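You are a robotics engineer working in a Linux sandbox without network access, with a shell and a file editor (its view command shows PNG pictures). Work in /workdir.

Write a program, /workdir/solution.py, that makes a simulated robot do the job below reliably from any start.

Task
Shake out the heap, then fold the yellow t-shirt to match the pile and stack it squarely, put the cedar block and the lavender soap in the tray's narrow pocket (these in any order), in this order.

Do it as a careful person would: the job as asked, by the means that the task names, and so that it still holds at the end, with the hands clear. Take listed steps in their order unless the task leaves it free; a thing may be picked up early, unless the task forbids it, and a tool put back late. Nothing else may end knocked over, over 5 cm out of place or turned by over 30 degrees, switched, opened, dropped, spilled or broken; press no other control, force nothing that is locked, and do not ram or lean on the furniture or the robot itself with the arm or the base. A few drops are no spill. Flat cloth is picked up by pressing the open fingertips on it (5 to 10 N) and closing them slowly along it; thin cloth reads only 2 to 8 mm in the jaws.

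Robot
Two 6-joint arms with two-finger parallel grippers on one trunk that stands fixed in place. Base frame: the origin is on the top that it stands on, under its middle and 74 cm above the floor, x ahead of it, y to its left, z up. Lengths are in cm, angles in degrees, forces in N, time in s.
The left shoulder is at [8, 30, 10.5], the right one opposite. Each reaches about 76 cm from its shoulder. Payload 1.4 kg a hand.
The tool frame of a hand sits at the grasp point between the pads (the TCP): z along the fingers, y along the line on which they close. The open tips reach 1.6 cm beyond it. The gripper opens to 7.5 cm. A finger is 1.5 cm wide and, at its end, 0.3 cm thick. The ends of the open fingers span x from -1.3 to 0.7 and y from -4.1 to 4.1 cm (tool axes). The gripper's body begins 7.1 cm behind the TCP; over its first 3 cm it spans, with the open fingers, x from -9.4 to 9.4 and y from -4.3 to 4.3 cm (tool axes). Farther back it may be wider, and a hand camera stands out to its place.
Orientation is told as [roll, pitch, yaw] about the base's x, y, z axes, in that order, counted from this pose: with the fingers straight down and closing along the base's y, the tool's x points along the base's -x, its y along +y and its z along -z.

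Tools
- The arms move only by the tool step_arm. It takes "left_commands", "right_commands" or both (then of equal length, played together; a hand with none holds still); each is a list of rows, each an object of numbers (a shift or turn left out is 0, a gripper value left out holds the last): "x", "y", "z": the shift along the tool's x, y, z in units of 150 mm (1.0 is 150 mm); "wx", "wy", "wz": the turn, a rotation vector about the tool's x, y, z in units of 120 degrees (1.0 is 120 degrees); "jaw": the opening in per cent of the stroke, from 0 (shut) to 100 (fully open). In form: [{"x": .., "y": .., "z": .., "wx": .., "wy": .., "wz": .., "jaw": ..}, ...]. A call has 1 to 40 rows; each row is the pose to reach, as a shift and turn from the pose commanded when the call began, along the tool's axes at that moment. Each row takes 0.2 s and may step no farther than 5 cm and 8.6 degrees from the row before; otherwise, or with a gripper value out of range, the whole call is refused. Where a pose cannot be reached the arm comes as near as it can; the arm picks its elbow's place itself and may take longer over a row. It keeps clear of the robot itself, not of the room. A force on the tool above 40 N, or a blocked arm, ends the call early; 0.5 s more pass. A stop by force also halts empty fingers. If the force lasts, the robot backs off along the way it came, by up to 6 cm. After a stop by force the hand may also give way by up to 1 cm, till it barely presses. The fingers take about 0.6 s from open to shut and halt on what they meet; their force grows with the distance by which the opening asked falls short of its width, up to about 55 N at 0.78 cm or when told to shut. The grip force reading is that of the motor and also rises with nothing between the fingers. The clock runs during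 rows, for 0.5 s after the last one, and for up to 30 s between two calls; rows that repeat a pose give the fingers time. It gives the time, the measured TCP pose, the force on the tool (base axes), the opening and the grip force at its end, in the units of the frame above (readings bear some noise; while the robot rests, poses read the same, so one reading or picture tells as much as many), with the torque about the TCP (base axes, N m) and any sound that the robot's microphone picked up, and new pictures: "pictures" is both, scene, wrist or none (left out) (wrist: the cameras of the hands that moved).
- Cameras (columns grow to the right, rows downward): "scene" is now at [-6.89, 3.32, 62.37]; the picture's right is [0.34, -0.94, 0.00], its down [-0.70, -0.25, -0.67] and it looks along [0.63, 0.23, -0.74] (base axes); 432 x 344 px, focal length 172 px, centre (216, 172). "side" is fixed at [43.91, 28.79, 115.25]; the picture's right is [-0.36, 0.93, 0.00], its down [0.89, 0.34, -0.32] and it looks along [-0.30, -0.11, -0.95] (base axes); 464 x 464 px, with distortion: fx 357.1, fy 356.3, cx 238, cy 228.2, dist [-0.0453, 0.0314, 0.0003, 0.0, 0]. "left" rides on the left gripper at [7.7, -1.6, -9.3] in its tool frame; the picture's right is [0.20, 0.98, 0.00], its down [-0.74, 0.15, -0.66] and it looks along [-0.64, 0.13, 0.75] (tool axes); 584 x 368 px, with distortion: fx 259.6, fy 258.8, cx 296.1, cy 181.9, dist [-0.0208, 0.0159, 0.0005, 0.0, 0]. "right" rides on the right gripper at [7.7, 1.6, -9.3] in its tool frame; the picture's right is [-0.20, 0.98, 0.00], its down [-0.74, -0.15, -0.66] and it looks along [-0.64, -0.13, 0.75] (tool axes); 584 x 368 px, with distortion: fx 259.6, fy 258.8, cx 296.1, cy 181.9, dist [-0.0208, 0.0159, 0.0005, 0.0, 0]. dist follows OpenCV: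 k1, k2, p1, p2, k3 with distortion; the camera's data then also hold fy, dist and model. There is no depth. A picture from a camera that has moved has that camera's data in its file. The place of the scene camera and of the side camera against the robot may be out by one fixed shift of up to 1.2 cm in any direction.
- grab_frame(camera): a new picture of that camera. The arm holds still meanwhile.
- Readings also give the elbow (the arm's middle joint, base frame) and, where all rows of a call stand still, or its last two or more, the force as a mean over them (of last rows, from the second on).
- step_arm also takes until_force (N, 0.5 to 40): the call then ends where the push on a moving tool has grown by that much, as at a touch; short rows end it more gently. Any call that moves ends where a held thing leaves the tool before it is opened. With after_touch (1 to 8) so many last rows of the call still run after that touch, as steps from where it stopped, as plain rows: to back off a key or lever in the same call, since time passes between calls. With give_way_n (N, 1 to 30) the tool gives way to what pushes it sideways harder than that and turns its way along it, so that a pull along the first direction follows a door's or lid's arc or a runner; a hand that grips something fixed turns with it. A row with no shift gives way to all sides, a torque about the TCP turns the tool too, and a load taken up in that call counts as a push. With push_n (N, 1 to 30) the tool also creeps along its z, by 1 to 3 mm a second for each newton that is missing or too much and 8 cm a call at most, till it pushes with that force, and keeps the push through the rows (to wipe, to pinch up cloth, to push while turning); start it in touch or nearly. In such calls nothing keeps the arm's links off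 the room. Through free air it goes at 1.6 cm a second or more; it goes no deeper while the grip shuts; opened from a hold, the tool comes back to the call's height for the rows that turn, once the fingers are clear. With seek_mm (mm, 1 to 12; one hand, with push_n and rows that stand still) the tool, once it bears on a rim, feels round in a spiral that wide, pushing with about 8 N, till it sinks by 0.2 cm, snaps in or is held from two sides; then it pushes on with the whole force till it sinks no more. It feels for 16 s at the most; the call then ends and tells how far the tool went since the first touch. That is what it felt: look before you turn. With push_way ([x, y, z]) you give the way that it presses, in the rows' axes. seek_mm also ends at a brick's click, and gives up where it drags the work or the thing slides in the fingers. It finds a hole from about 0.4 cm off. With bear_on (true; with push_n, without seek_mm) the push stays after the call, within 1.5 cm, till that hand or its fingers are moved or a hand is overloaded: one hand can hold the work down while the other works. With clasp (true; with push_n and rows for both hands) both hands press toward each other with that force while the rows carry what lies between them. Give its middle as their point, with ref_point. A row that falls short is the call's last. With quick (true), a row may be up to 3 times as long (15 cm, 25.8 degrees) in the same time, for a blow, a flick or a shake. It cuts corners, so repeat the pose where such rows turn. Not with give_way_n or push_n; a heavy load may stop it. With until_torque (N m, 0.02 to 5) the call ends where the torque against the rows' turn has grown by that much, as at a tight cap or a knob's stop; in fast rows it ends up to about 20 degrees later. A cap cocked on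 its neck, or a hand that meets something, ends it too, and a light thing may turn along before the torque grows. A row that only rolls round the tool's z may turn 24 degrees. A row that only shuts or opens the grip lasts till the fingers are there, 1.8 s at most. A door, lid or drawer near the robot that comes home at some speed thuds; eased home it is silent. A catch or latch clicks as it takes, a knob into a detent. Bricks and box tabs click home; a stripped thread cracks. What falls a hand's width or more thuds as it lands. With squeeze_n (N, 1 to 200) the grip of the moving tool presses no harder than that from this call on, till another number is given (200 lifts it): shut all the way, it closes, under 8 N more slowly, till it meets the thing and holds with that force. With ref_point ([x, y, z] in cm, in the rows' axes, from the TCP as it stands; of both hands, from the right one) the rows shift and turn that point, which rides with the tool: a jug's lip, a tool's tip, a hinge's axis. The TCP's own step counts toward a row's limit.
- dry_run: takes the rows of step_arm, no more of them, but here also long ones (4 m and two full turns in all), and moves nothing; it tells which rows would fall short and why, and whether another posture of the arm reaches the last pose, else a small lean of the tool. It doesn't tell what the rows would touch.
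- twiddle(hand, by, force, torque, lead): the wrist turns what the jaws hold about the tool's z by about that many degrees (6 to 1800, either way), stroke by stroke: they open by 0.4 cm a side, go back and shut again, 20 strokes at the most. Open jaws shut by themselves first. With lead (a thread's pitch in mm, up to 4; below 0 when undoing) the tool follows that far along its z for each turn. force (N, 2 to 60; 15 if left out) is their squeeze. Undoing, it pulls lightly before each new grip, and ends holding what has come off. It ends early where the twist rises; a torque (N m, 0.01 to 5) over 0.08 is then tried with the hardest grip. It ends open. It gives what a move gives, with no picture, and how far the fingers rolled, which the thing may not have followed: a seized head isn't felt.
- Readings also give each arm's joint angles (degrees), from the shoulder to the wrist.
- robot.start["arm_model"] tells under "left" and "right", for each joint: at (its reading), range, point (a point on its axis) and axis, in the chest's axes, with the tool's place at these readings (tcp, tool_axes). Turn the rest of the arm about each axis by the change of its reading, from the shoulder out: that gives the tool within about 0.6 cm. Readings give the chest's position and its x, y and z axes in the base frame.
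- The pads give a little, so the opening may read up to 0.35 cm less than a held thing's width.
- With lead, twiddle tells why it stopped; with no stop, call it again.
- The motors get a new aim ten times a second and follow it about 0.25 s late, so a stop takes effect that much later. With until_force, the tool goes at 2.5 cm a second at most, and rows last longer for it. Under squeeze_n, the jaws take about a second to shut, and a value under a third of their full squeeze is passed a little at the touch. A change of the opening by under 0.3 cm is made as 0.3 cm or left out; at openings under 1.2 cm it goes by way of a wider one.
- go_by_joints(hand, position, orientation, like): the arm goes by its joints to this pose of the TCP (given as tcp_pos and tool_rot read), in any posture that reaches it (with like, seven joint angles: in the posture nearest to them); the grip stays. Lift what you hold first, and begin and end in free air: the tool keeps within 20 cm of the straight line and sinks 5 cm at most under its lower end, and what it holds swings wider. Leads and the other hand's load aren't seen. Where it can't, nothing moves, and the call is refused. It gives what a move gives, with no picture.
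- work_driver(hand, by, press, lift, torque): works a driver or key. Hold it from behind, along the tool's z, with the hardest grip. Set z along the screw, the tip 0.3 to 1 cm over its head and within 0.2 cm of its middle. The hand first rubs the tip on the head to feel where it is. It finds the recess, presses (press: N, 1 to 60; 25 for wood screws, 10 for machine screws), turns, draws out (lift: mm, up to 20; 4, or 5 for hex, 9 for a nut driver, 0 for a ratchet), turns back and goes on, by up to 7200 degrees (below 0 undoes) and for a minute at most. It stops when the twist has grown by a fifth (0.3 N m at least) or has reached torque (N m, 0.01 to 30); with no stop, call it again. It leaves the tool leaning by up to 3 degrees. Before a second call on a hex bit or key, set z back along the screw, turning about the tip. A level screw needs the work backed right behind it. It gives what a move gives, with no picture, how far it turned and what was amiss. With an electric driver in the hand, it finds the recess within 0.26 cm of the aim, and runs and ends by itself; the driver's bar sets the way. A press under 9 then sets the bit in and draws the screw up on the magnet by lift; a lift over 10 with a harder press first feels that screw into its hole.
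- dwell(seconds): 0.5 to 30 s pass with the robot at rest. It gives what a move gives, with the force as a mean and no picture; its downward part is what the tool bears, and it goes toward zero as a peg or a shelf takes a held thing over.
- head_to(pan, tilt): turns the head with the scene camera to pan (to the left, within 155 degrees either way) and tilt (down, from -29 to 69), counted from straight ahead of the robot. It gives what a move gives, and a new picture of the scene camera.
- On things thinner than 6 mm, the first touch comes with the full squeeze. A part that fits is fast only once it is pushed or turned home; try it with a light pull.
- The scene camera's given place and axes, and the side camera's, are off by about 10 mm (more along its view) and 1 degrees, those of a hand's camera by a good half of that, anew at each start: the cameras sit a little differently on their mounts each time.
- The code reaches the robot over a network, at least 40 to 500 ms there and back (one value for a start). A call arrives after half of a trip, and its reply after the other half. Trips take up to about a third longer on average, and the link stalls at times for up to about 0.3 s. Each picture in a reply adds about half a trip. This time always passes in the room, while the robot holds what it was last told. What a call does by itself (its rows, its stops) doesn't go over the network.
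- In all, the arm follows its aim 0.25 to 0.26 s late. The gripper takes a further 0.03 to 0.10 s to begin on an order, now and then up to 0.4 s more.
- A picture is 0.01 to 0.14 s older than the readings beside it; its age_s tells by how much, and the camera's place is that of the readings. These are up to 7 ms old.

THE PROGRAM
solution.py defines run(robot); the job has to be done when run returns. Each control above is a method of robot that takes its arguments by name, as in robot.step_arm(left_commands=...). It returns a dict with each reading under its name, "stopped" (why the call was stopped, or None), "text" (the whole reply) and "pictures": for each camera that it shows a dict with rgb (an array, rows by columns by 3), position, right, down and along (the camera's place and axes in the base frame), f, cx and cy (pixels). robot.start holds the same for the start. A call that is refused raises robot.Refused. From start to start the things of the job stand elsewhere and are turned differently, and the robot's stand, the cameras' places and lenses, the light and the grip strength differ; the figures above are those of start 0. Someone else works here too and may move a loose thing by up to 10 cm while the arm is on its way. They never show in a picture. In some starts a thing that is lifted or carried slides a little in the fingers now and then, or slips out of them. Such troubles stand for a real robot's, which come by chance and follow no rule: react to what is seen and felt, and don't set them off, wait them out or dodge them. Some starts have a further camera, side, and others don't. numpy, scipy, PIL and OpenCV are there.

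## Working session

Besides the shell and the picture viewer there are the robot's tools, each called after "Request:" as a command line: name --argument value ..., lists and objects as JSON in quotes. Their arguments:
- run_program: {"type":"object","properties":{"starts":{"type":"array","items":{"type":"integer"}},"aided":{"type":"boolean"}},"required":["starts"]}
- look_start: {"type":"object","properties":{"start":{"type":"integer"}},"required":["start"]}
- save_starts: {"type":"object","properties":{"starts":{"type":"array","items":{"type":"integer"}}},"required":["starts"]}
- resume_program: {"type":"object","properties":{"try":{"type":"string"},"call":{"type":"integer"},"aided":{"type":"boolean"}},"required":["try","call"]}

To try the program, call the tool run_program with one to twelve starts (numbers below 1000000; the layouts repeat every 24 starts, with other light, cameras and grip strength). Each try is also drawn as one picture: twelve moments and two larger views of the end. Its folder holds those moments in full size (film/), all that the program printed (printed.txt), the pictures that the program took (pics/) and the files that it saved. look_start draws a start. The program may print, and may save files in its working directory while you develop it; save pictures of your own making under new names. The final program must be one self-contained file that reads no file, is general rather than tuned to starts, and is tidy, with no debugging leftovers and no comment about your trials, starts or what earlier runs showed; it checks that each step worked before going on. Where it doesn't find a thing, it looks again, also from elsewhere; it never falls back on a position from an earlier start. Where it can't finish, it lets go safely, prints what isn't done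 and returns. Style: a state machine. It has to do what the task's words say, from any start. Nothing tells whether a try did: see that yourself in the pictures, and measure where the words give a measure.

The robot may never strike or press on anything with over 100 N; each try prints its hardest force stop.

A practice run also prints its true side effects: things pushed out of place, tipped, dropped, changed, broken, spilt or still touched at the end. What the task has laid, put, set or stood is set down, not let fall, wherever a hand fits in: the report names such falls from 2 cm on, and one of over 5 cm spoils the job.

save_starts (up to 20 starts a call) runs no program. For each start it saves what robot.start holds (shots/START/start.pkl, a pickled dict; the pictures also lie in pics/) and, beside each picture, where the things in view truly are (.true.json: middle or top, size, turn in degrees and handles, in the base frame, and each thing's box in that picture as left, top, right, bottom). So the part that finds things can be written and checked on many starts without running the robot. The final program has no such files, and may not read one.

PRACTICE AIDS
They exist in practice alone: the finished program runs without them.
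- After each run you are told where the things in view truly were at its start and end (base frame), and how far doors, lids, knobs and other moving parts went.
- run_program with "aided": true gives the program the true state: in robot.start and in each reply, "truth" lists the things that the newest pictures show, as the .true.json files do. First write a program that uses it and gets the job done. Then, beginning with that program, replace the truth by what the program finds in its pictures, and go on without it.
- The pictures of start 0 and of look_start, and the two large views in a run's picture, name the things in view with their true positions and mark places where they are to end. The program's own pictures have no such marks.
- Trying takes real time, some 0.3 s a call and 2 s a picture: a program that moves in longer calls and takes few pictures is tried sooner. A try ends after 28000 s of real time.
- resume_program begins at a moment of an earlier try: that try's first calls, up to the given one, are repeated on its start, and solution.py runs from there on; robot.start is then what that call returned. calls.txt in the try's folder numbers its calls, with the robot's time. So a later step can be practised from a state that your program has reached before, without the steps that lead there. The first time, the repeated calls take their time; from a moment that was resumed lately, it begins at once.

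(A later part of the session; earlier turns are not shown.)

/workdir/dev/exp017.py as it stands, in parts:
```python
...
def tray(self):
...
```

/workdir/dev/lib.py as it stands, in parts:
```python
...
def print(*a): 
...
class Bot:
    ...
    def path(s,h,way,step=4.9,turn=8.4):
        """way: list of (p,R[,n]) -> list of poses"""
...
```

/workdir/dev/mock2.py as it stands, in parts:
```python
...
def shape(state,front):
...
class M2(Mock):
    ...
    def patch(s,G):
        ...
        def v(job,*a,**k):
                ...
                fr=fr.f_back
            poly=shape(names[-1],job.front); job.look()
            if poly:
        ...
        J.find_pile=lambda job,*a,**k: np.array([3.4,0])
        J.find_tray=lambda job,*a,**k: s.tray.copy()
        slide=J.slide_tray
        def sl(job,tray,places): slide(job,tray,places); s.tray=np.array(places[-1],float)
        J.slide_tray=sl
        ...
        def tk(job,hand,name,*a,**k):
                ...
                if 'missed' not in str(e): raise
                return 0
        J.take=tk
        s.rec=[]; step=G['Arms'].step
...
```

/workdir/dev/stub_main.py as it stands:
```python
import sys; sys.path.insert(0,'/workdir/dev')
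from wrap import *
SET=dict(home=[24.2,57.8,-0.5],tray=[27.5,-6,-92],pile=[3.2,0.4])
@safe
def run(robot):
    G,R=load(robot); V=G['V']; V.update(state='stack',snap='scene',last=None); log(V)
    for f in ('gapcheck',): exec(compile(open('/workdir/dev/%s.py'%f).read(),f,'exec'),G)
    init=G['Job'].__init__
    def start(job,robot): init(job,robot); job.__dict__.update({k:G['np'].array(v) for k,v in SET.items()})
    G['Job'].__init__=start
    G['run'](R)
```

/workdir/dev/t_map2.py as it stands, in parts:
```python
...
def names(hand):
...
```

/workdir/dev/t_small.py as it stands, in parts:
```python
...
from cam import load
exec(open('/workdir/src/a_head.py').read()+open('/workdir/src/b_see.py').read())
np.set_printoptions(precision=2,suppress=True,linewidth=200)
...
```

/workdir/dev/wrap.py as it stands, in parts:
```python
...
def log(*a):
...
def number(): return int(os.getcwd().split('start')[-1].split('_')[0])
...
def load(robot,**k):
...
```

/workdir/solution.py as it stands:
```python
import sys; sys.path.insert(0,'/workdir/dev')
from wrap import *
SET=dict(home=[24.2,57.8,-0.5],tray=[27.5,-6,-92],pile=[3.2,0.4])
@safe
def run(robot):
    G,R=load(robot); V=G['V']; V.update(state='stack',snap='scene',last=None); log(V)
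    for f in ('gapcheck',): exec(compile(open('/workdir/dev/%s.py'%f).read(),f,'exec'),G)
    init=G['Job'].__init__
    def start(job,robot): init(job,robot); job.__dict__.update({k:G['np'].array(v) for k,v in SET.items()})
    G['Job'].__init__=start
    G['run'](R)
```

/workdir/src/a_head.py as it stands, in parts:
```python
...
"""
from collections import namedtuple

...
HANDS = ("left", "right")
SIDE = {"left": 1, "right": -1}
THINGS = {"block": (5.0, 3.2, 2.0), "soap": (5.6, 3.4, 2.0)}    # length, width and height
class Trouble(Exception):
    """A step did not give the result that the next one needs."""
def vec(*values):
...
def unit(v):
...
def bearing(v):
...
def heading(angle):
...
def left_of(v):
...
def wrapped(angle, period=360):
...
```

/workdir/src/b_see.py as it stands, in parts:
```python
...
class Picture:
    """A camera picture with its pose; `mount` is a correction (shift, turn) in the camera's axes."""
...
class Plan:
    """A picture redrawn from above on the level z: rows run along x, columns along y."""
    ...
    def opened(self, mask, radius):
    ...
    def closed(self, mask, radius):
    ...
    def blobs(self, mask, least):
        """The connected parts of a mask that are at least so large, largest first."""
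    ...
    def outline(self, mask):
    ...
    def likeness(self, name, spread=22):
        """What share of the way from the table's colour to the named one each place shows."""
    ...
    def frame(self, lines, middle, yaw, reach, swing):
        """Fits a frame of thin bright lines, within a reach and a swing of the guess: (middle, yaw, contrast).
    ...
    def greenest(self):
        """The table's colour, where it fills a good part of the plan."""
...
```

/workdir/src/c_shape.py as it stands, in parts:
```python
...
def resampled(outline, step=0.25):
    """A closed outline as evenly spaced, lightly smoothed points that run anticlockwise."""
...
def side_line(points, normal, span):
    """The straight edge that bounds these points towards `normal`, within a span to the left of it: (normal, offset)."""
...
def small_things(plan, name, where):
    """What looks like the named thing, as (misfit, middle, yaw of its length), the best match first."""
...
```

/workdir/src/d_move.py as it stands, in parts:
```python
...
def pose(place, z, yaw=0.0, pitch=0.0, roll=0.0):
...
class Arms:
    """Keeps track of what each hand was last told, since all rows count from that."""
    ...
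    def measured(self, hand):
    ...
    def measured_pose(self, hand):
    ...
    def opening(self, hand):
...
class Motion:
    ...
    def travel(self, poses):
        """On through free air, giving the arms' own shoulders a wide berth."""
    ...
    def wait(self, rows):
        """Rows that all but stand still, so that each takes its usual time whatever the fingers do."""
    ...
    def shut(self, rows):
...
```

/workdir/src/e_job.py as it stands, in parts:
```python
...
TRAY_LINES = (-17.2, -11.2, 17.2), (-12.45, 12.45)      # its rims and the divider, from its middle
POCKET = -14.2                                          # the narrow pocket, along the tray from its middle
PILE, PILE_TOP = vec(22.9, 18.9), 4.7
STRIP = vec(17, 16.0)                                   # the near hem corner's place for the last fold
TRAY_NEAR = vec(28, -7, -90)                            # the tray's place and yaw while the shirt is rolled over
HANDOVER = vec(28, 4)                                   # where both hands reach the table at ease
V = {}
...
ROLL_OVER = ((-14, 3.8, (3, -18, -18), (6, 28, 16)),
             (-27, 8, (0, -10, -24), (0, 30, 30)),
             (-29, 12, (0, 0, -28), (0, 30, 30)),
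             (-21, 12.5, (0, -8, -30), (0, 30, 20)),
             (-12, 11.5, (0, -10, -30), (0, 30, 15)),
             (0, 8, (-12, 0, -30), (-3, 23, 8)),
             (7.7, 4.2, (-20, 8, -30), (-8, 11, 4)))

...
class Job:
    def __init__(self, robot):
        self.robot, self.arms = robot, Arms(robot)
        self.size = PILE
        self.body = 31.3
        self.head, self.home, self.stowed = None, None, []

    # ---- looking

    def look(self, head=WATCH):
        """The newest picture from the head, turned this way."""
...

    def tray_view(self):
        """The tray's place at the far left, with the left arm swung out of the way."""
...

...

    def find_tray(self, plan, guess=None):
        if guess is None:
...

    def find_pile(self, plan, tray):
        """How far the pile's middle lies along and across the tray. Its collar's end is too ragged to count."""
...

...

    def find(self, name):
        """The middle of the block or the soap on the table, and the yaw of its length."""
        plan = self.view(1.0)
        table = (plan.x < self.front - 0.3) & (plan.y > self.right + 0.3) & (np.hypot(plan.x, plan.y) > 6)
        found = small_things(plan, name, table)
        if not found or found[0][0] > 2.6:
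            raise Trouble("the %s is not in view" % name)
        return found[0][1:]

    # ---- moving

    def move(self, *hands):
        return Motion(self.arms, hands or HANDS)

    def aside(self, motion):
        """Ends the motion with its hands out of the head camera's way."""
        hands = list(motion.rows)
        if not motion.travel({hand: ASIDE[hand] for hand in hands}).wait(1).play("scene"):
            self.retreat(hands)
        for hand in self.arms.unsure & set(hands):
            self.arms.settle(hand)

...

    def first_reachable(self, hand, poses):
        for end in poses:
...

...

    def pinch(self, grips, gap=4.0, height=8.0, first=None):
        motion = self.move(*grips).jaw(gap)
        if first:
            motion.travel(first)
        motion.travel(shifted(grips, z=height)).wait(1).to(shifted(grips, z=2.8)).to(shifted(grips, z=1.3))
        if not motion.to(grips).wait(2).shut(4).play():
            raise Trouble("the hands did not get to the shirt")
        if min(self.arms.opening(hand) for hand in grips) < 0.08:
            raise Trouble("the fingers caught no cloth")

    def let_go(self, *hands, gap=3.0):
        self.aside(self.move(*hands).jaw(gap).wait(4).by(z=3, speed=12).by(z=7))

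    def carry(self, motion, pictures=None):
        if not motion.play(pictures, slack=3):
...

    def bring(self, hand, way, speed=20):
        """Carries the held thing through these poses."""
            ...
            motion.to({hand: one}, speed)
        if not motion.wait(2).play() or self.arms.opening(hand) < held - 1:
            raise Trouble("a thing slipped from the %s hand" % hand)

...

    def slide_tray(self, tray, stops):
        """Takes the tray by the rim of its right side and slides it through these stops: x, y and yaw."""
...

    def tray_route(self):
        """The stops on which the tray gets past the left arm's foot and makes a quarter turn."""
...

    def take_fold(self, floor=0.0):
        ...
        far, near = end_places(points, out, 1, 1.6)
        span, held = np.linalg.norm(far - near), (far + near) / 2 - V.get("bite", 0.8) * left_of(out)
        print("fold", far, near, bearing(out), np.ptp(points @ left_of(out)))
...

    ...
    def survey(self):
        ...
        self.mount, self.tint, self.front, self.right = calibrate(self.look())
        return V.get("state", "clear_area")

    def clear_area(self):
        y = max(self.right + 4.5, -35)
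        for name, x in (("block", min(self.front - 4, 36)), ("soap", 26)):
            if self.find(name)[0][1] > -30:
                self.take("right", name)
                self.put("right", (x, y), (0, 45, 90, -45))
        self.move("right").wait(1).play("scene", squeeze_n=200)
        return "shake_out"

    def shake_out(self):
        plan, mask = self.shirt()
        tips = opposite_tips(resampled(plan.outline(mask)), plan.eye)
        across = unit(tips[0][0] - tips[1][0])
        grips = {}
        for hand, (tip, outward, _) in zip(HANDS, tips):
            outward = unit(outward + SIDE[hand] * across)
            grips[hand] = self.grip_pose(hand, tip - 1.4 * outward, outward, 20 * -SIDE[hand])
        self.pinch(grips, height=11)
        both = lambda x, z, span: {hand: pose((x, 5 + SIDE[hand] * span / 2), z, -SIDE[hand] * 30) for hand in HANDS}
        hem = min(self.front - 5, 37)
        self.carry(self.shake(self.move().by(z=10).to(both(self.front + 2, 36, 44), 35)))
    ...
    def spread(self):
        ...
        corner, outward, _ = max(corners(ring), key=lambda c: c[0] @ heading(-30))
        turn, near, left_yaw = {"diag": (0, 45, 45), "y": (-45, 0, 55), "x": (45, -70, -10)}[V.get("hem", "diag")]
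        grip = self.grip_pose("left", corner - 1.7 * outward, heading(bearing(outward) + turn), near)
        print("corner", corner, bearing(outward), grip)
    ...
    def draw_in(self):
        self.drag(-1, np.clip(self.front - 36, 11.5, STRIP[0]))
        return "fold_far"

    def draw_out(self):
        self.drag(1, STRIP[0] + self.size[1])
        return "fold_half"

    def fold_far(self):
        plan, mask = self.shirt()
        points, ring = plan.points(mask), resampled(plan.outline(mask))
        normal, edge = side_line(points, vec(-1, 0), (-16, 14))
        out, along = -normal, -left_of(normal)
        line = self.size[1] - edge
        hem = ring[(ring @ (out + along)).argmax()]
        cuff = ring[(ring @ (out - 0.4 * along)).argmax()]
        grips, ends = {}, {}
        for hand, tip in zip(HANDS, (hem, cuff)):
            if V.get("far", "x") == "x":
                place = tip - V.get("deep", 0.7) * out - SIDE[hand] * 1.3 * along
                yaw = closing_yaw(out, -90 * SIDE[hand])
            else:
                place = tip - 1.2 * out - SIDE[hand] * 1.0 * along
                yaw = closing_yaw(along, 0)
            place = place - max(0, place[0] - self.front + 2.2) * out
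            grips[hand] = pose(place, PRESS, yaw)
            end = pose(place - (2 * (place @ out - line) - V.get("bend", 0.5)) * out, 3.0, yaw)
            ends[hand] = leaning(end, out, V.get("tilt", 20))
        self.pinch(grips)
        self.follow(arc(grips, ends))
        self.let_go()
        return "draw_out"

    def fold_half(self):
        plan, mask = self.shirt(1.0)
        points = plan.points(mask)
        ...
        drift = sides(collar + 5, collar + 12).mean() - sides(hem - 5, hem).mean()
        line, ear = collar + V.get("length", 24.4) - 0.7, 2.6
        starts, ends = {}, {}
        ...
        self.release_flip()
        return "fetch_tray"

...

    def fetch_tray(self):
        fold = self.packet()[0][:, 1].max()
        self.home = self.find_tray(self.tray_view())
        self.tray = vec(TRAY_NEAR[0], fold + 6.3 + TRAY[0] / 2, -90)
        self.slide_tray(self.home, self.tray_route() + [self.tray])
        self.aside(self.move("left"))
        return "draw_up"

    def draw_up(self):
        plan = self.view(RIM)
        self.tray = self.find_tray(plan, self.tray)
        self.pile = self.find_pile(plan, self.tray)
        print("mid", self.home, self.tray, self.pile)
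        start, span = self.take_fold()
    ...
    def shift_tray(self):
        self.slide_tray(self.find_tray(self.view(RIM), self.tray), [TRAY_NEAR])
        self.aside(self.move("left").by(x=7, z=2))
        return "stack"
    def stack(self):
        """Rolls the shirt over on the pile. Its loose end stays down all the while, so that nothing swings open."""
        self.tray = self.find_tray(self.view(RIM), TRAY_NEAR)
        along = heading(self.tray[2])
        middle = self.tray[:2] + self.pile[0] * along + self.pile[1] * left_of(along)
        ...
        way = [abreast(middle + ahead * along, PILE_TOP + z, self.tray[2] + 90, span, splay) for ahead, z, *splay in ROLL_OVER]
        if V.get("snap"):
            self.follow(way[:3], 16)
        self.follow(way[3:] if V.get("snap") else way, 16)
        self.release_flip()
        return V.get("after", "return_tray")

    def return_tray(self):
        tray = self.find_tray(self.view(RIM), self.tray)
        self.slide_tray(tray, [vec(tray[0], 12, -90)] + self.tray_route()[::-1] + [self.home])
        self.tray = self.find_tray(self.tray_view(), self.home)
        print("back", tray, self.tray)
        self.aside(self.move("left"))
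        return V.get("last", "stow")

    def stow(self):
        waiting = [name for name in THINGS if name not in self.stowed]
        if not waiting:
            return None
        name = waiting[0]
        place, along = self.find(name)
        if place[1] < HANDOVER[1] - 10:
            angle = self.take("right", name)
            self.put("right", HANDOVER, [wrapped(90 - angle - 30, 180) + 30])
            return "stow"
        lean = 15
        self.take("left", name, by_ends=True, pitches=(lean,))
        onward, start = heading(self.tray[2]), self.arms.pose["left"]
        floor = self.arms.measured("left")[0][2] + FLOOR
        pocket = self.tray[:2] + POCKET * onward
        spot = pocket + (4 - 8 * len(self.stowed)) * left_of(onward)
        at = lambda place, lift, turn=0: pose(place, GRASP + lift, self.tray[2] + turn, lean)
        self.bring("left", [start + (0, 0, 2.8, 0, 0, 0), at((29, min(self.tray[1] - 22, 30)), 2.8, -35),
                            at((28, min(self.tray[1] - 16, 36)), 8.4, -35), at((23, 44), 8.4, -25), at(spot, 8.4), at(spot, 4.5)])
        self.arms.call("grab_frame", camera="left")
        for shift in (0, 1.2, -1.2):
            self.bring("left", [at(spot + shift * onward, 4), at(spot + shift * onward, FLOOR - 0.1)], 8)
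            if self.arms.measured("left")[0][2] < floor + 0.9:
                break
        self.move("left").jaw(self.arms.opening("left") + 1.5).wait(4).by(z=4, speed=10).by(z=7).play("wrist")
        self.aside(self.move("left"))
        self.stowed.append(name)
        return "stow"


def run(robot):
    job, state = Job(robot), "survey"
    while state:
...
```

```bash
cd /workdir; python3 - <<'E'
import re
s=open('src/e_job.py').read()
def rep(a,b,n=1):
    global s
    assert s.count(a)>=1,a
    s=s.replace(a,b) if n==0 else s.replace(a,b,n)
def method(name,new):
    global s
    m=re.search(r'    def %s\(.*?(?=\n\n    def |\n\n    # ----|\n\n\ndef )'%name,s,re.S); assert m,name
    s=s[:m.start()]+new.strip('\n')+s[m.end():]
rep('TRAY_NEAR = vec(28, -7, -90) ','TRAY_NEAR = vec(28, -5, -90) ')
rep('(-27, 8, (0, -10, -24), (0, 30, 30)),\n             (-29, 12,','(-25, 8, (0, -10, -24), (0, 30, 30)),\n             (-26.5, 12,')
rep('(-21, 12.5,','(-20, 12.5,'); rep('(7.7, 4.2,','(8.1, 4.2,')
rep('V.get("length", 24.4)','V.get("length", 23.4)')
method('__init__','''
    def __init__(self, robot):
        self.robot, self.arms = robot, Arms(robot)
        self.size = PILE
        self.body = 31.3
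        self.head, self.visits = None, Counter()
        self.tray, self.home, self.twist = None, None, 0.0
        self.done = set()
''')
method('tray_view','''
    def far_view(self, z):
        """The table's far left, with the left arm swung out of the way."""
        self.move("left").travel({"left": pose((27, -10), 16, -30)}).wait(1).play()
        return Plan(Picture(self.look(TRAY_WATCH), self.mount), (-12, self.front + 4), (20, 84), z, self.tint)
''')
method('find_tray','''
    def find_tray(self):
        """Finds the tray about where it was left, or else by the pile in it. Gives the view."""
        far = self.tray is None or self.tray[1] > 35
        plan = self.far_view(RIM) if far else self.view(RIM)
        guesses, yaw = ([], 0) if self.tray is None else ([self.tray[:2]], self.tray[2])
        for part in plan.blobs(plan.closed(plan.opened(plan.likeness("pile", 30) > 0.5, 0.8), 3), 150)[:1]:
            guesses.append(plan.points(part).mean(0) - 4.5 * heading(yaw))
        fit = max((plan.frame(TRAY_LINES, guess, yaw, 5, 14) for guess in guesses), key=lambda fit: fit.contrast, default=None)
        print("tray", self.tray, fit)
        if not fit or fit.contrast < 0.06:
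            raise Trouble("the tray is not in view")
        self.tray = np.r_[fit.middle, fit.yaw]
        return plan
''')
method('find_pile','''
    def find_pile(self, plan):
        """How far the pile's middle lies along and across the tray. Its collar's end is too ragged to count."""
        along = heading(self.tray[2])
        pile = plan.box(plan.likeness("pile", 30), self.tray[:2] + 4.2 * along, self.tray[2], PILE - (2, 1), (3.4, 3.9), 2.5, 4, 1.5)
        offset = pile.middle + (pile.size[0] / 2 - 11.1) * along - self.tray[:2]
        return vec(offset @ along, offset @ left_of(along))
''')
method('find','''
    def find(self, name):
        """The middle of the block or the soap, and the yaw of its length."""
        for view in (self.view, self.far_view):
            plan = view(1.0)
            table = (plan.x < self.front - 0.3) & (plan.y > self.right + 0.3) & (np.hypot(plan.x, plan.y) > 6)
            found = small_things(plan, name, table & ~self.over_pile(np.dstack([plan.x, plan.y])))
            if found and found[0][0] < 2.6:
                return found[0][1:]
        raise Trouble("the %s is not in view" % name)

    def in_tray(self, points):
        """The points' distances from the tray's middle, along it and across it."""
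        return (points - self.tray[:2]) @ heading(self.tray[2]), (points - self.tray[:2]) @ heading(self.tray[2] + 90)

    def over_pile(self, points, margin=0.0):
        if self.tray is None:
            return np.zeros(points.shape[:-1], bool)
        along, across = self.in_tray(points)
        return (along > TRAY_LINES[0][1] - margin) & (along < TRAY[0] / 2 + margin) & (np.abs(across) < TRAY[1] / 2 + margin)
''')
method('pinch','''
    def pinch(self, grips, gap=4.0, height=8.0, first=None):
        motion = self.move(*grips).jaw(gap)
        if first:
            motion.travel(first)
        motion.travel(shifted(grips, z=height)).wait(1).to(shifted(grips, z=2.8)).to(shifted(grips, z=1.3))
        if not motion.to(grips).wait(2).shut(4).play(slack=2) or self.arms.reading["stopped"]:
            raise Trouble("the hands did not get to the shirt")
        held_back = [hand for hand in grips if self.arms.reading[hand + "_finger_force"] < 30]
        if held_back:
            self.move(*held_back).by(z=2).shut(3).play()
        if min(self.arms.opening(hand) for hand in grips) < 0.08:
            raise Trouble("the fingers caught no cloth")
''')
rep('''    def first_reachable(''','''    def recover(self, hands):
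        """Lowers whatever these hands hold, lets go of it and takes them out of the way."""
        high = [hand for hand in hands if self.arms.opening(hand) < 1 and self.arms.pose[hand][2] > 14]
        if high:
            motion = self.move(*high)
            inside = {hand: np.r_[min(at[0], self.front - 12), at[1:]] for hand, at in motion.pose.items()}
            motion.to(inside).to({hand: np.r_[at[:2], 12, at[3:]] for hand, at in inside.items()}).play()
        motion = self.move(*hands)
        for hand in hands:
            motion.jaw(self.arms.opening(hand) + 2.5, [hand])
        motion.wait(5).play(squeeze_n=200)
        self.retreat(hands)

    def first_reachable(''')
method('slide_tray','''
    def slide_tray(self, stops):
        """Takes the tray by the rim of its right side and slides it through these stops: x, y and yaw."""
        handle = lambda at, out=0.0: pose(at[:2] + 1.5 * heading(at[2]) - (TRAY[1] / 2 - 0.25 + out) * heading(at[2] + 90), 2.4, at[2] - self.twist)
        wide = handle(self.tray, 0.7)
        self.move("left").jaw(4.2).travel({"left": wide + (0, 0, 11, 0, 0, 0)}).wait(1).to({"left": wide}, 15).wait(2).play()
        if self.arms.measured("left")[0][2] > 3.6:
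            raise Trouble("the fingers did not get round the tray's rim")
        self.move("left").jaw(0).to({"left": handle(self.tray)}).wait(5).play(squeeze_n=200)
        if not 0.2 < self.arms.opening("left") < 1.0:
            raise Trouble("the fingers missed the tray's rim")
        self.home = self.tray if self.home is None else self.home
        motion = self.move("left")
        for stop in stops:
            motion.to({"left": handle(stop)}, 12)
        goal = motion.pose["left"]
        whole = motion.wait(2).play()
        at = self.arms.measured_pose("left")
        self.tray = np.r_[at[:2] - handle(vec(0, 0, at[3] + self.twist))[:2], at[3] + self.twist]
        if not whole or np.linalg.norm((goal - at)[:2]) > 5 or self.arms.opening("left") < 0.2:
            raise Trouble("the tray did not follow")
        self.move("left").by(*(goal - at)[:2], speed=6).wait(2).to({"left": goal}).play()
        self.move("left").jaw(3).wait(4).by(z=11).play()
        self.tray = stops[-1]
''')
method('tray_route','''
    def tray_route(self, goal):
        """The stops on the tray's way: it has to get past the left arm's foot, and makes a quarter turn."""
        lane, home = min(self.front - 5, 34), self.tray if self.home is None else self.home
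        stops = [vec(lane, home[1], 0)] + [vec(lane, 30 - 3 * step, -30 * step) for step in range(4)] + [vec(TRAY_NEAR[0], 12, -90)]
        if goal[2] < -45:
            return [stop for stop in stops[:-1] if stop[1] < self.tray[1] + 1 and self.tray[2] > -80] + [goal]
        return [stop for stop in stops[::-1] if stop[1] > self.tray[1] + 1 and self.tray[1] < home[1] - 6] + [goal]
''')
rep('span, held = np.linalg.norm(far - near), (far','span, held = max(np.linalg.norm(far - near), 15), (far')
method('clear_area','''
    def clear_area(self):
        """Parks the block and the soap at the table's right end, out of the shirt's way."""
        places = {name: self.find(name)[0] for name in THINGS}
        spots = [vec(x, max(self.right + 4, -35)) for x in (min(self.front - 4, 38), 24.5)]
        for name, other in zip(THINGS, list(THINGS)[::-1]):
            if places[name][1] > -30.5:
                spot = max(spots, key=lambda spot: min(np.linalg.norm(spot - places[other]), 8))
                angle = self.take("right", name)
                self.put("right", spot, [wrapped(-angle - 30, 180) + 30, 0, 45])
                return "clear_area"
        self.move("right").wait(1).play("scene", squeeze_n=200)
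        return "shake_out"
''')
rep('''            outward = unit(outward + SIDE[hand] * across)
            grips[hand] = self.grip_pose(hand, tip - 1.4 * outward, outward, 20 * -SIDE[hand])
        self.pinch(grips, height=11)''','''            outward = unit(outward + SIDE[hand] * across)
            if hand == "right":
                outward = heading(bearing(outward) + V.get("turn1", 25))
            grips[hand] = self.grip_pose(hand, tip - (1.3 if hand == "left" else 0.9) * outward, outward, 20 * -SIDE[hand])
        self.pinch(grips, 3.8, 11)''')
rep('''        turn, near, left_yaw = {"diag": (0, 45, 45), "y": (-45, 0, 55), "x": (45, -70, -10)}[V.get("hem", "diag")]
        grip = self.grip_pose("left", corner - 1.7 * outward, heading(bearing(outward) + turn), near)''','''        left_yaw = -10
        grip = self.grip_pose("left", corner - 1.7 * outward, heading(bearing(outward) + 45), -70)''')
rep('''        return "fold_half"

    def fold_far''','''        return "fold_half"

    def fold_far''')
method('fold_far','''
    def fold_far(self):
        """Folds the far side in by the hem's corner and the cuff; again, where either has stayed out."""
        plan, mask = self.shirt()
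        points, ring = plan.points(mask), resampled(plan.outline(mask))
        normal, edge = side_line(points, vec(-1, 0), (-16, 14))
        out, along = -normal, -left_of(normal)
        line, again = self.size[1] - edge, self.visits["fold_far"] > 1
        hem_end = ring @ along > (ring @ along).max() - 16
        tips = [max(ring[hem_end], key=lambda p: p @ (out + along)), max(ring[~hem_end], key=lambda p: p @ (out - 0.4 * along * (not again)))]
        grips, ends = {}, {}
        for hand, tip, depth in zip(HANDS, tips, (5.0, 11.0)):
            print("far", hand, tip, tip @ out - line)
            if tip @ out - line > 2:
                place = tip - V.get("deep", 0.7) * out - SIDE[hand] * 1.3 * along * (hand == "left" or not again)
                place = place - max(0, place[0] - self.front + 2.2) * out
                beyond, yaw = place @ out - line, closing_yaw(out, -90 * SIDE[hand])
                grips[hand] = pose(place, PRESS, yaw)
                inside = max(beyond - V.get("bend", 0.5), depth * again)
                ends[hand] = leaning(pose(place - (beyond + inside) * out, 3.0, yaw), out, V.get("tilt", 20))
        if not grips or self.visits["fold_far"] > 3:
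            return "draw_out"
        self.pinch(grips)
        self.follow(arc(grips, ends))
        self.let_go(*grips)
        return "fold_far"
''')
method('fetch_tray','''
    def fetch_tray(self):
        """Brings the tray up to the folded shirt, since only one arm reaches its own place."""
        goal = vec(TRAY_NEAR[0], self.packet()[0][:, 1].max() + 6.3 + TRAY[0] / 2, -90)
        self.find_tray()
        self.slide_tray(self.tray_route(goal))
        self.aside(self.move("left"))
        return "draw_up"
''')
rep('''        plan = self.view(RIM)
        self.tray = self.find_tray(plan, self.tray)
        self.pile = self.find_pile(plan, self.tray)
''','''        self.pile = self.find_pile(self.find_tray())
        self.twist = self.tray[2] + 90
''')
rep('''        self.slide_tray(self.find_tray(self.view(RIM), self.tray), [TRAY_NEAR])
''','''        self.find_tray()
        self.slide_tray([TRAY_NEAR])
''')
rep('''        self.tray = self.find_tray(self.view(RIM), TRAY_NEAR)
''','''        self.find_tray()
''')
rep('''        if V.get("snap"):
            self.follow(way[:3], 16)
        self.follow(way[3:] if V.get("snap") else way, 16)
        self.release_flip()
''','''        self.follow(way, 16)
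        self.release_flip()
        self.done.add("shirt")
''')
s=s[:s.index('    def return_tray(')]+'''    def return_tray(self):
        if self.home is not None:
            self.find_tray()
            miss = np.abs(self.tray - self.home)
            print("back", self.tray, self.home, self.twist)
            if (miss > (1.2, 1.2, 3.5)).any() and self.visits["return_tray"] <= 3:
                if miss.max() < 12:
                    self.twist += self.tray[2] - self.home[2]
                self.slide_tray(self.tray_route(self.home))
                return "return_tray"
            self.aside(self.move("left"))
        return V.get("last", "hand_over")

    def waiting(self):
        return [name for name in THINGS if name not in self.done]

    def hand_over(self):
        """Sets the next small thing down where the left hand gets at it."""
        if not self.waiting():
            return None
        name = self.waiting()[0]
        place, _ = self.find(name)
        if place[1] > HANDOVER[1] - 10:
            return "stow"
        angle = self.take("right", name)
        self.put("right", HANDOVER, [wrapped(90 - angle - 30, 180) + 30])
        return "hand_over"

    def pocket_view(self, z):
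        picture, middle = Picture(self.arms.reading["pictures"]["left"]), self.tray[:2] + POCKET * heading(self.tray[2])
        window = [(one - 18, one + 18) for one in middle]
        return Plan(picture, *window, z, Plan(picture, *window, z).greenest()), middle

    def stow(self):
        name, lean = self.waiting()[0], 15
        self.find_tray()
        self.aside(self.move("left"))
        angle = self.take("left", name, by_ends=True, pitches=(lean,))
        onward, start, floor = heading(self.tray[2]), self.arms.pose["left"], self.arms.measured("left")[0][2] + FLOOR
        pocket, yaw = self.tray[:2] + POCKET * onward, self.tray[2] + wrapped(90 - angle, 180)
        first = np.clip(54 - pocket[1], 3.8, 8.3)
        spot = pocket + (first - 7.6 * (len(self.waiting()) == 1)) * left_of(onward)
        bends = np.array([(27, min(self.tray[1] - 18, 30)), (max(pocket[0], 16), 40), (spot[0], min(spot[1], 47)), spot])
        lift = 8.4 if self.over_pile(np.linspace(bends[:-1], bends[1:], 9), 2.5).any() else 4.0
        way = [pose(bend, GRASP + lift, yaw + turn, lean) for bend, turn in zip(bends, (-35, -15, 0, 0))]
        self.bring("left", [start + (0, 0, 2.8, 0, 0, 0), np.r_[way[0][:2], GRASP + 2.8, way[0][3:]]] + way, pictures="wrist")
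        plan, middle = self.pocket_view(RIM)
        fit = plan.frame(POCKET_LINES, middle, self.tray[2], 5, 8)
        print("pocket", middle, fit, lift)
        at = lambda shift, lift: pose(spot + shift * onward, GRASP + lift, yaw, lean)
        for shift in (0, 1.2, -1.2):
            self.bring("left", [at(shift, 4), at(shift, FLOOR - 0.1)], 8)
            if self.arms.measured("left")[0][2] < floor + 0.9:
                break
            self.bring("left", [at(shift, 4)], 8)
        else:
            self.bring("left", way[::-1])
            self.put("left", HANDOVER, [yaw])
            raise Trouble("the %s did not go into the pocket" % name)
        self.move("left").jaw(self.arms.opening("left") + 1.5).wait(4).by(z=4, speed=10).by(z=6).wait(1).play("wrist")
        plan, _ = self.pocket_view(1.4)
        print("laid", spot, small_things(plan, name, plan.seen & ~self.over_pile(np.dstack([plan.x, plan.y]), -2))[:2])
        self.aside(self.move("left"))
        self.done.add(name)
        return "hand_over"


SHIRT_STATES = ("clear_area", "shake_out", "spread", "fold_near", "draw_in", "fold_far", "draw_out", "fold_half",
                "fetch_tray", "draw_up", "shift_tray", "stack")


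def run(robot):
    job, state, failures = Job(robot), "survey", Counter()
    while state:
        job.visits[state] += 1
        try:
            state = getattr(job, state)()
        except (Trouble, robot.Refused) as trouble:
            print("%s: %s" % (state, trouble))
            failures[state] += 1
            keeps_hold = state == "spread" and failures[state] < 3 and job.arms.pose["right"][0] < 25 and job.arms.pose["right"][1] < -18
            job.recover(["left"] if keeps_hold else HANDS)
            if failures[state] >= 3 or state in ("spread", "fold_near") and not keeps_hold:
                state = "return_tray" if state in SHIRT_STATES else None
            elif state == "stow":
                state = "hand_over"
    for name in ("shirt", *THINGS):
        if name not in job.done:
            print("Not done: the %s is not in its place." % name)
'''
rep('''    def bring(self, hand, way, speed=20):''','''    def bring(self, hand, way, speed=20, pictures=None):''')
rep('if not motion.wait(2).play() or self','if not motion.wait(2).play(pictures) or self')
rep('POCKET = -14.2 ','POCKET_LINES = (-3.0, 3.0), (-12.45, 12.45)\nPOCKET = -14.2 ')
open('src/e_job.py','w').write(s)
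s=open('src/a_head.py').read(); rep('import namedtuple','import Counter, namedtuple'); open('src/a_head.py','w').write(s)
s=open('dev/mock2.py').read()
rep('''        J.find_tray=lambda job,*a,**k: s.tray.copy()
''','''        def ft(job):
            far=job.tray is None or job.tray[1]>35
            job.far_view(2.6) if far else job.look()
            job.tray=s.tray.copy()
        J.find_tray=ft
''')
rep('def sl(job,tray,places): slide(job,tray,places)','def sl(job,places): slide(job,places)')
rep("poly=shape(names[-1],job.front); job.look()","poly=shape('draw_out' if names[-1]=='fold_far' and job.visits['fold_far']>1 else names[-1],job.front); job.look()")
open('dev/mock2.py','w').write(s)
open('dev/stub_main.py','w').write('''import sys; sys.path.insert(0,'/workdir/dev')
from wrap import *
SET=dict()
VAR=[{}]*12
@safe
def run(robot):
    G,R=load(robot); V=G['V']; V.update(VAR[number()//24%12]); log(V)
    for f in ('gapcheck',): exec(compile(open('/workdir/dev/%s.py'%f).read(),f,'exec'),G)
    init=G['Job'].__init__
    def start(job,robot): init(job,robot); job.__dict__.update({k:G['np'].array(v) for k,v in SET.items()})
    G['Job'].__init__=start
    G['run'](R)
''')
E
cp dev/stub_main.py solution.py; python3 dev/mock2.py 4; cut -c1-200 /tmp/mock_start4/log.txt | grep -v -E "^\[|shirt \[" | head -70
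```

```text
EXC Refused('no way [ 99.60184064 -87.         164.14173342 -64.88900238   3.\n -50.23557559] 54.35127537399374')
mock time 270.2
{}
take block [ 30. -20.] 20 [(0, array([ 30., -20.]), 20)]
take soap [ 20. -22.] 20 [(0, array([ 20., -22.]), 20)]
   gap 44.4 row 5 own -0.9 row 3 of 11
   gap 44.4 row 0 own -0.3 row 1 of 9
corner [ 36.7233548  -11.62052027] -46.933372360632646 [ 35.56251257 -10.37856805   0.7        -91.93337236  10.
   0.        ]
   gap 1.9 row 8 own 1.6 row 0 of 19
   gap 2.9 row 0 own 2.8 row 0 of 22
drag {'left': array([22.98613285, 22.46338469,  0.7       ,  0.13187745,  0.        ,
        0.        ]), 'right': array([ 23.0762439 , -16.68640093,   0.7       ,   0.13187745,
         0.        ,   0.        ])} {'left': array([18.02467018, 14.7       ,  2.6       ,  0.        ,  0.        ,
        0.        ]), 'right': array([ 18.02467018, -24.44988937,   2.6       ,   0.        ,
         0.        ,   0.        ])}
   gap 25.0 row 4 own -1.5 row 4 of 6
   gap 25.0 row 4 own -1.5 row 1 of 13
far left [41.32059688 16.25412785] 6.502453480694143
far right [ 49.73817763 -15.6440165 ] 14.565013969976697
far left [34.83818215 16.49274356] 0.023090957369191756
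far right [35.24721224 -4.33200645] 0.20065966782434685
drag {'left': array([32.92931392, 15.46947861,  0.7       ,  0.6666909 ,  0.        ,
        0.        ]), 'right': array([ 33.37910234, -23.18383869,   0.7       ,   0.6666909 ,
         0.        ,   0.        ])} {'left': array([33.9, 14.7,  2.6,  0. ,  0. ,  0. ]), 'right': array([ 33.9       , -23.95593423,   2.6       ,   0.        ,
         0.        ,   0.        ])}
half -25.384576067010528 16.309795789556556 -0.06029371271932149 {'left': array([34.24534909, 15.61752754]), 'right': array([18.23691139, 15.6174769 ])} {'left': array([ 34.3860571 , -17.87483972]), '
mid [24.1 58.1  2. ] [ 28.          19.56457095 -90.        ] [3.4 0. ]
fold [33.57574502 -4.2248833 ] [17.99988539 -4.47627279] 1.0493524486661496 21.165879202481165
near [ 28.  -5. -90.] [28.  -8.4]
fold [31.33341224 -3.97531952] [17.50164328 -3.97673643] 0.9927378300783051 19.260104810723096
back [ 28.  -5. -90.] [24.1 58.1  2. ] 0.0
back [24.1 58.1  2. ] [24.1 58.1  2. ] 0.0
take block [ 38. -35.] 20 [(0, array([ 38., -35.]), 20)]
take block [28.  4.] 20 [(0, array([28.,  4.]), 20)]
   gap 26.4 row 33 own -6.5 row 23 of 40
   gap 27.2 row 15 own -3.4 row 14 of 21
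pocket [ 9.90865026 57.60442715] Box(middle=array([14.23300837, 59.70678936]), yaw=np.float64(9.0), size=None, contrast=np.float32(1.8874804e-08)) 8.4
   gap 50.8 row 0 own -0.9 row 1 of 9
   gap 50.8 row 0 own -0.9 row 2 of 5
   gap 50.8 row 0 own -0.1 row 2 of 7
   gap 50.8 row 0 own -0.1 row 1 of 5
   gap 50.8 row 0 own -1.1 row 1 of 7
   gap 50.8 row 0 own -1.1 row 2 of 5
   gap 26.4 row 26 own -6.5 row 36 of 40
   gap 49.2 row 6 own -3.0 row 0 of 13
stow: the block did not go into the pocket
Traceback (most recent call last):
  File "/workdir/src/e_job.py", line 590, in run
    state = getattr(job, state)()
  File "/workdir/src/e_job.py", line 572, in stow
    raise Trouble("the %s did not go into the pocket" % name)
Trouble: the block did not go into the pocket

During handling of the above exception, another exception occurred:

Traceback (most recent call last):
  File "/workdir/dev/wrap.py", line 43, in g
    try: f(robot)
         ~^^^^^^^
  File "/workdir/solution.py", line 12, in run
    G['run'](R)
    ~~~~~~~~^^^
  File "/workdir/src/e_job.py", line 595, in run
    job.recover(["left"] if keeps_hold else HANDS)
    ~~~~~~~~~~~^^^^^^^^^^^^^^^^^^^^^^^^^^^^^^^^^^^
  File "/workdir/src/e_job.py", line 201, in recover
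    self.retreat(hands)
    ~~~~~~~~~~~~^^^^^^^
  File "/workdir/src/e_job.py", line 188, in retreat
    self.arms.settle(hand)
MOCK: falls short left 81.7 [ 9.77603217 53.47113005 10.3       ] [ 17.90014587  53.84158551 -80.7353077 ] [ 99.65288392 -44.10250153  25.91831181  83.52792831  93.13196975
  11.5975045 ]
MOCK: falls short left 35.3 [ 9.77603217 61.40211229  2.2       ] [ 31.05017305  72.63223982 -66.9748934 ] [172.         -87.         174.         -87.           3.
 -69.01527325]
MOCK: falls short left 34.1 [ 9.77603217 61.40211229  3.62178156] [ 32.20062373  73.20746438 -65.8751665 ] [172.         -87.         174.         -87.           3.
 -69.02044877]
MOCK: falls short left 35.8 [10.97530116 61.44399169  2.2       ] [ 36.88506057  71.47899627 -63.55756004] [172.         -87.         174.         -87.           3.
 -65.33376108]
MOCK: falls short left 34.7 [10.97530116 61.44399169  3.57471553] [ 36.88506057  71.47899627 -63.55756004] [172.        -87.        174.        -87.          3.        -65.4842893]
MOCK: falls short left 34.9 [ 8.57676318 61.36023289  2.2       ] [ 24.40344314  73.60418507 -71.17650037] [172.         -87.         174.         -87.           3.
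 -72.62293263]
MOCK: falls short left 33.8 [ 8.57676318 61.36023289  3.29195114] [ 29.46424901  76.30393964 -66.28761985] [172.        -87.        174.        -87.          3.        -72.1366731]
MOCK: falls short left 50.7 [ 9.77603217 50.9989865  10.3       ] [ 3.81666562e-14 -1.50000000e+01 -8.80000000e+01] [ 131.53286592  -87.          157.83469771  -54.366493      3.
 -117.        ]
MOCK: falls short left 53.9 [27.   30.   10.36] [   0.  -15. -123.] [ 172.          -87.          163.21560301  -62.77359381    3.
 -113.90456613]
MOCK: falls short left 70.9 [28.   4.   1.9] [ 2.54444375e-14 -1.50000000e+01 -8.80000000e+01] [172.         -87.         174.         -87.           3.
 -37.59122988]
MOCK: falls short left 70.9 [28.   4.   1.9] [ 2.54444375e-14 -1.50000000e+01 -8.80000000e+01] [172.         -87.         174.         -87.           3.
 -37.59122988]
MOCK: falls short left 54.4 [24. 42. 15.] [ 3.14324766e-14 -1.27222187e-14  1.20395443e-14] [ 99.60331895 -87.         164.14063351 -64.88619979   3.
 -50.23393323]
MOCK: falls short left 54.7 [26. 42. 17.] [ 0.43685293 -0.72804197 -0.00277554] [ 86.12362547 -87.         165.81339571 -68.34450713   3.
 -76.81490438]
MOCK: falls short left 54.3 [24. 42. 15.] [ 3.14004136e-14 -1.27222187e-14  1.28350692e-14] [ 99.63282256 -87.         164.14060776 -64.8983211    3.
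 -50.21821064]
```

```bash
cd /workdir; cat > dev/ed.py <<'E'
import re
class Ed:
    def __init__(s,f='/workdir/src/e_job.py'): s.f=f; s.s=open(f).read()
    def rep(s,a,b):
        assert s.s.count(a)>=1,a
        s.s=s.s.replace(a,b,1)
    def method(s,name,new):
        m=re.search(r'    def %s\(.*?(?=\n\n    def |\n\n    # ----|\n\n\n\S|\n\Z)'%name,s.s,re.S); assert m,name
        s.s=s.s[:m.start()]+new.strip('\n')+s.s[m.end():]
    def func(s,name,new):
        m=re.search(r'(?<=\n)def %s\(.*?(?=\n\n\n\S|\n\Z)'%name,s.s,re.S); assert m,name
        s.s=s.s[:m.start()]+new.strip('\n')+s.s[m.end():]
    def save(s): open(s.f,'w').write(s.s)
E
python3 - <<'E'
import sys; sys.path.insert(0,'dev')
from ed import *
e=Ed()
e.rep('''    def in_tray(self, points):
        """The points' distances from the tray's middle, along it and across it."""
        return (points - self.tray[:2]) @ heading(self.tray[2]), (points - self.tray[:2]) @ heading(self.tray[2] + 90)

''','')
e.method('over_pile','''
    def over_pile(self, points, margin):
        if self.tray is None:
            return np.zeros(points.shape[:-1], bool)
        offsets = (points - self.tray[:2]) @ np.array([heading(self.tray[2]), heading(self.tray[2] + 90)]).T
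        return (np.abs(offsets - self.pile) < PILE / 2 + margin).all(-1)
''')
e.rep('self.over_pile(np.dstack([plan.x, plan.y])))','self.over_pile(np.dstack([plan.x, plan.y]), 2.5))')
e.rep('np.dstack([plan.x, plan.y]), -2))','np.dstack([plan.x, plan.y]), 1.5))')
e.rep('bends[1:], 9), 2.5)','bends[1:], 9), 3.5)')
e.rep('self.tray, self.home, self.twist = None, None, 0.0','self.tray, self.home, self.twist, self.pile = None, None, 0.0, vec(3.2, 0)')
e.rep('''            job.recover(["left"] if keeps_hold else HANDS)
''','''            try:
                job.recover(["left"] if keeps_hold else HANDS)
            except (Trouble, robot.Refused):
                break
''')
e.save()
e=Ed('/workdir/dev/mock2.py'); e.rep("return 0\n","return 90 if k.get('by_ends') else 0\n"); e.save()
E
for i in 4 2 12; do python3 dev/mock2.py $i 2>&1 | cut -c1-200; cut -c1-170 /tmp/mock_start$i/log.txt | grep -v -E "shirt \[|^drag|^    +0|^ +0\.|^half|^take" | grep -B1 -A1 -E "^ +gap|^pocket|: |^far" | grep -v -e '^--' | cut -c1-120 | awk '/^\[/{print $1,$2,$3;next}{print}' | tr '\n' ';' ; echo; done
```

```text
mock time 264.5
[12] step clear_area/take;   gap 44.4 row 5 own -0.9 row 3 of 11;[13] step clear_area/take;   gap 44.4 row 0 own -0.3 row 1 of 9;[15] step clear_area/put/bring;corner [ 36.7233548  -11.62052027] -46.933372360632646 [ 35.56251257 -10.37856805   0.7        -91.93337236  10.;   gap 1.9 row 8 own 1.6 row 0 of 19;[27] step spread/pinch;   gap 2.9 row 0 own 2.8 row 0 of 22;[28] step spread/carry;[34] step draw_in/drag/pinch;   gap 25.0 row 4 own -1.5 row 4 of 6;[35] step draw_in/drag/carry;   gap 25.0 row 4 own -1.5 row 1 of 13;[36] step draw_in/drag/let_go/aside;far left [41.32059688 16.25412785] 6.502453480694143;far right [ 49.73817763 -15.6440165 ] 14.565013969976697;[38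] step fold_far/pinch;[40] step fold_far/let_go/aside;far left [34.83818215 16.49274356] 0.023090957369191756;far right [35.24721224 -4.33200645] 0.20065966782434685;[42] step draw_out/drag/pinch;[107] step stow/bring;pocket [ 9.90865026 57.60442715] Box(middle=array([14.23300837, 59.70678936]), yaw=np.float64(9.0), size=None, contrast=;[108] step stow/bring;[127] step stow/bring;pocket [ 9.90865026 57.60442715] Box(middle=array([14.23300837, 59.70678936]), yaw=np.float64(9.0), size=None, contrast=;[128] step stow/bring;
mock time 269.3
[12] step clear_area/take;   gap 44.4 row 5 own -0.9 row 3 of 11;[13] step clear_area/take;   gap 44.4 row 0 own -0.3 row 1 of 9;[15] step clear_area/put/bring;corner [ 36.7233548  -11.62052027] -46.933372360632646 [ 35.56251257 -10.37856805   0.7        -91.93337236  10.;   gap 1.9 row 8 own 1.6 row 0 of 19;[27] step spread/pinch;   gap 2.9 row 0 own 2.8 row 0 of 22;[28] step spread/carry;[34] step draw_in/drag/pinch;   gap 25.0 row 4 own -1.5 row 4 of 6;[35] step draw_in/drag/carry;   gap 25.0 row 4 own -1.5 row 1 of 13;[36] step draw_in/drag/let_go/aside;far left [41.32059688 16.25412785] 6.502453480694143;far right [ 49.73817763 -15.6440165 ] 14.565013969976697;[38] step fold_far/pinch;[40] step fold_far/let_go/aside;far left [34.83818215 16.49274356] 0.023090957369191756;far right [35.24721224 -4.33200645] 0.20065966782434685;[42] step draw_out/drag/pinch;[107] step stow/bring;pocket [ 1.30865026 62.50442715] Box(middle=array([-4.18660154, 58.05445999]), yaw=np.float64(-6.0), size=None, contrast;[108] step stow/bring;[127] step stow/bring;pocket [ 1.30865026 62.50442715] Box(middle=array([-4.18660154, 58.05445999]), yaw=np.float64(-6.0), size=None, contrast;[128] step stow/bring;
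mock time 260.0
[12] step clear_area/take;   gap 44.4 row 5 own -0.9 row 3 of 11;[13] step clear_area/take;   gap 44.4 row 0 own -0.3 row 1 of 9;[15] step clear_area/put/bring;corner [ 36.7233548  -11.62052027] -46.933372360632646 [ 35.56251257 -10.37856805   0.7        -91.93337236  10.;   gap 1.9 row 8 own 1.6 row 0 of 19;[27] step spread/pinch;   gap 2.9 row 0 own 2.8 row 0 of 22;[28] step spread/carry;[34] step draw_in/drag/pinch;   gap 25.0 row 4 own -1.5 row 4 of 6;[35] step draw_in/drag/carry;   gap 25.0 row 4 own -1.5 row 1 of 13;[36] step draw_in/drag/let_go/aside;far left [41.32059688 16.25412785] 6.502453480694143;far right [ 49.73817763 -15.6440165 ] 14.565013969976697;[38] step fold_far/pinch;[40] step fold_far/let_go/aside;far left [34.83818215 16.49274356] 0.023090957369191756;far right [35.24721224 -4.33200645] 0.20065966782434685;[42] step draw_out/drag/pinch;[106] step stow/bring;pocket [15.80865026 43.30442715] Box(middle=array([20.98697231, 39.85117061]), yaw=np.float64(10.0), size=None, contrast;[107] step stow/bring;[126] step stow/bring;pocket [15.80865026 43.30442715] Box(middle=array([20.98697231, 39.85117061]), yaw=np.float64(10.0), size=None, contrast;[127] step stow/bring;
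```

```bash
cd /workdir; cp src/e_job.py dev/e_job_032.py
```

```text
(no output)
```

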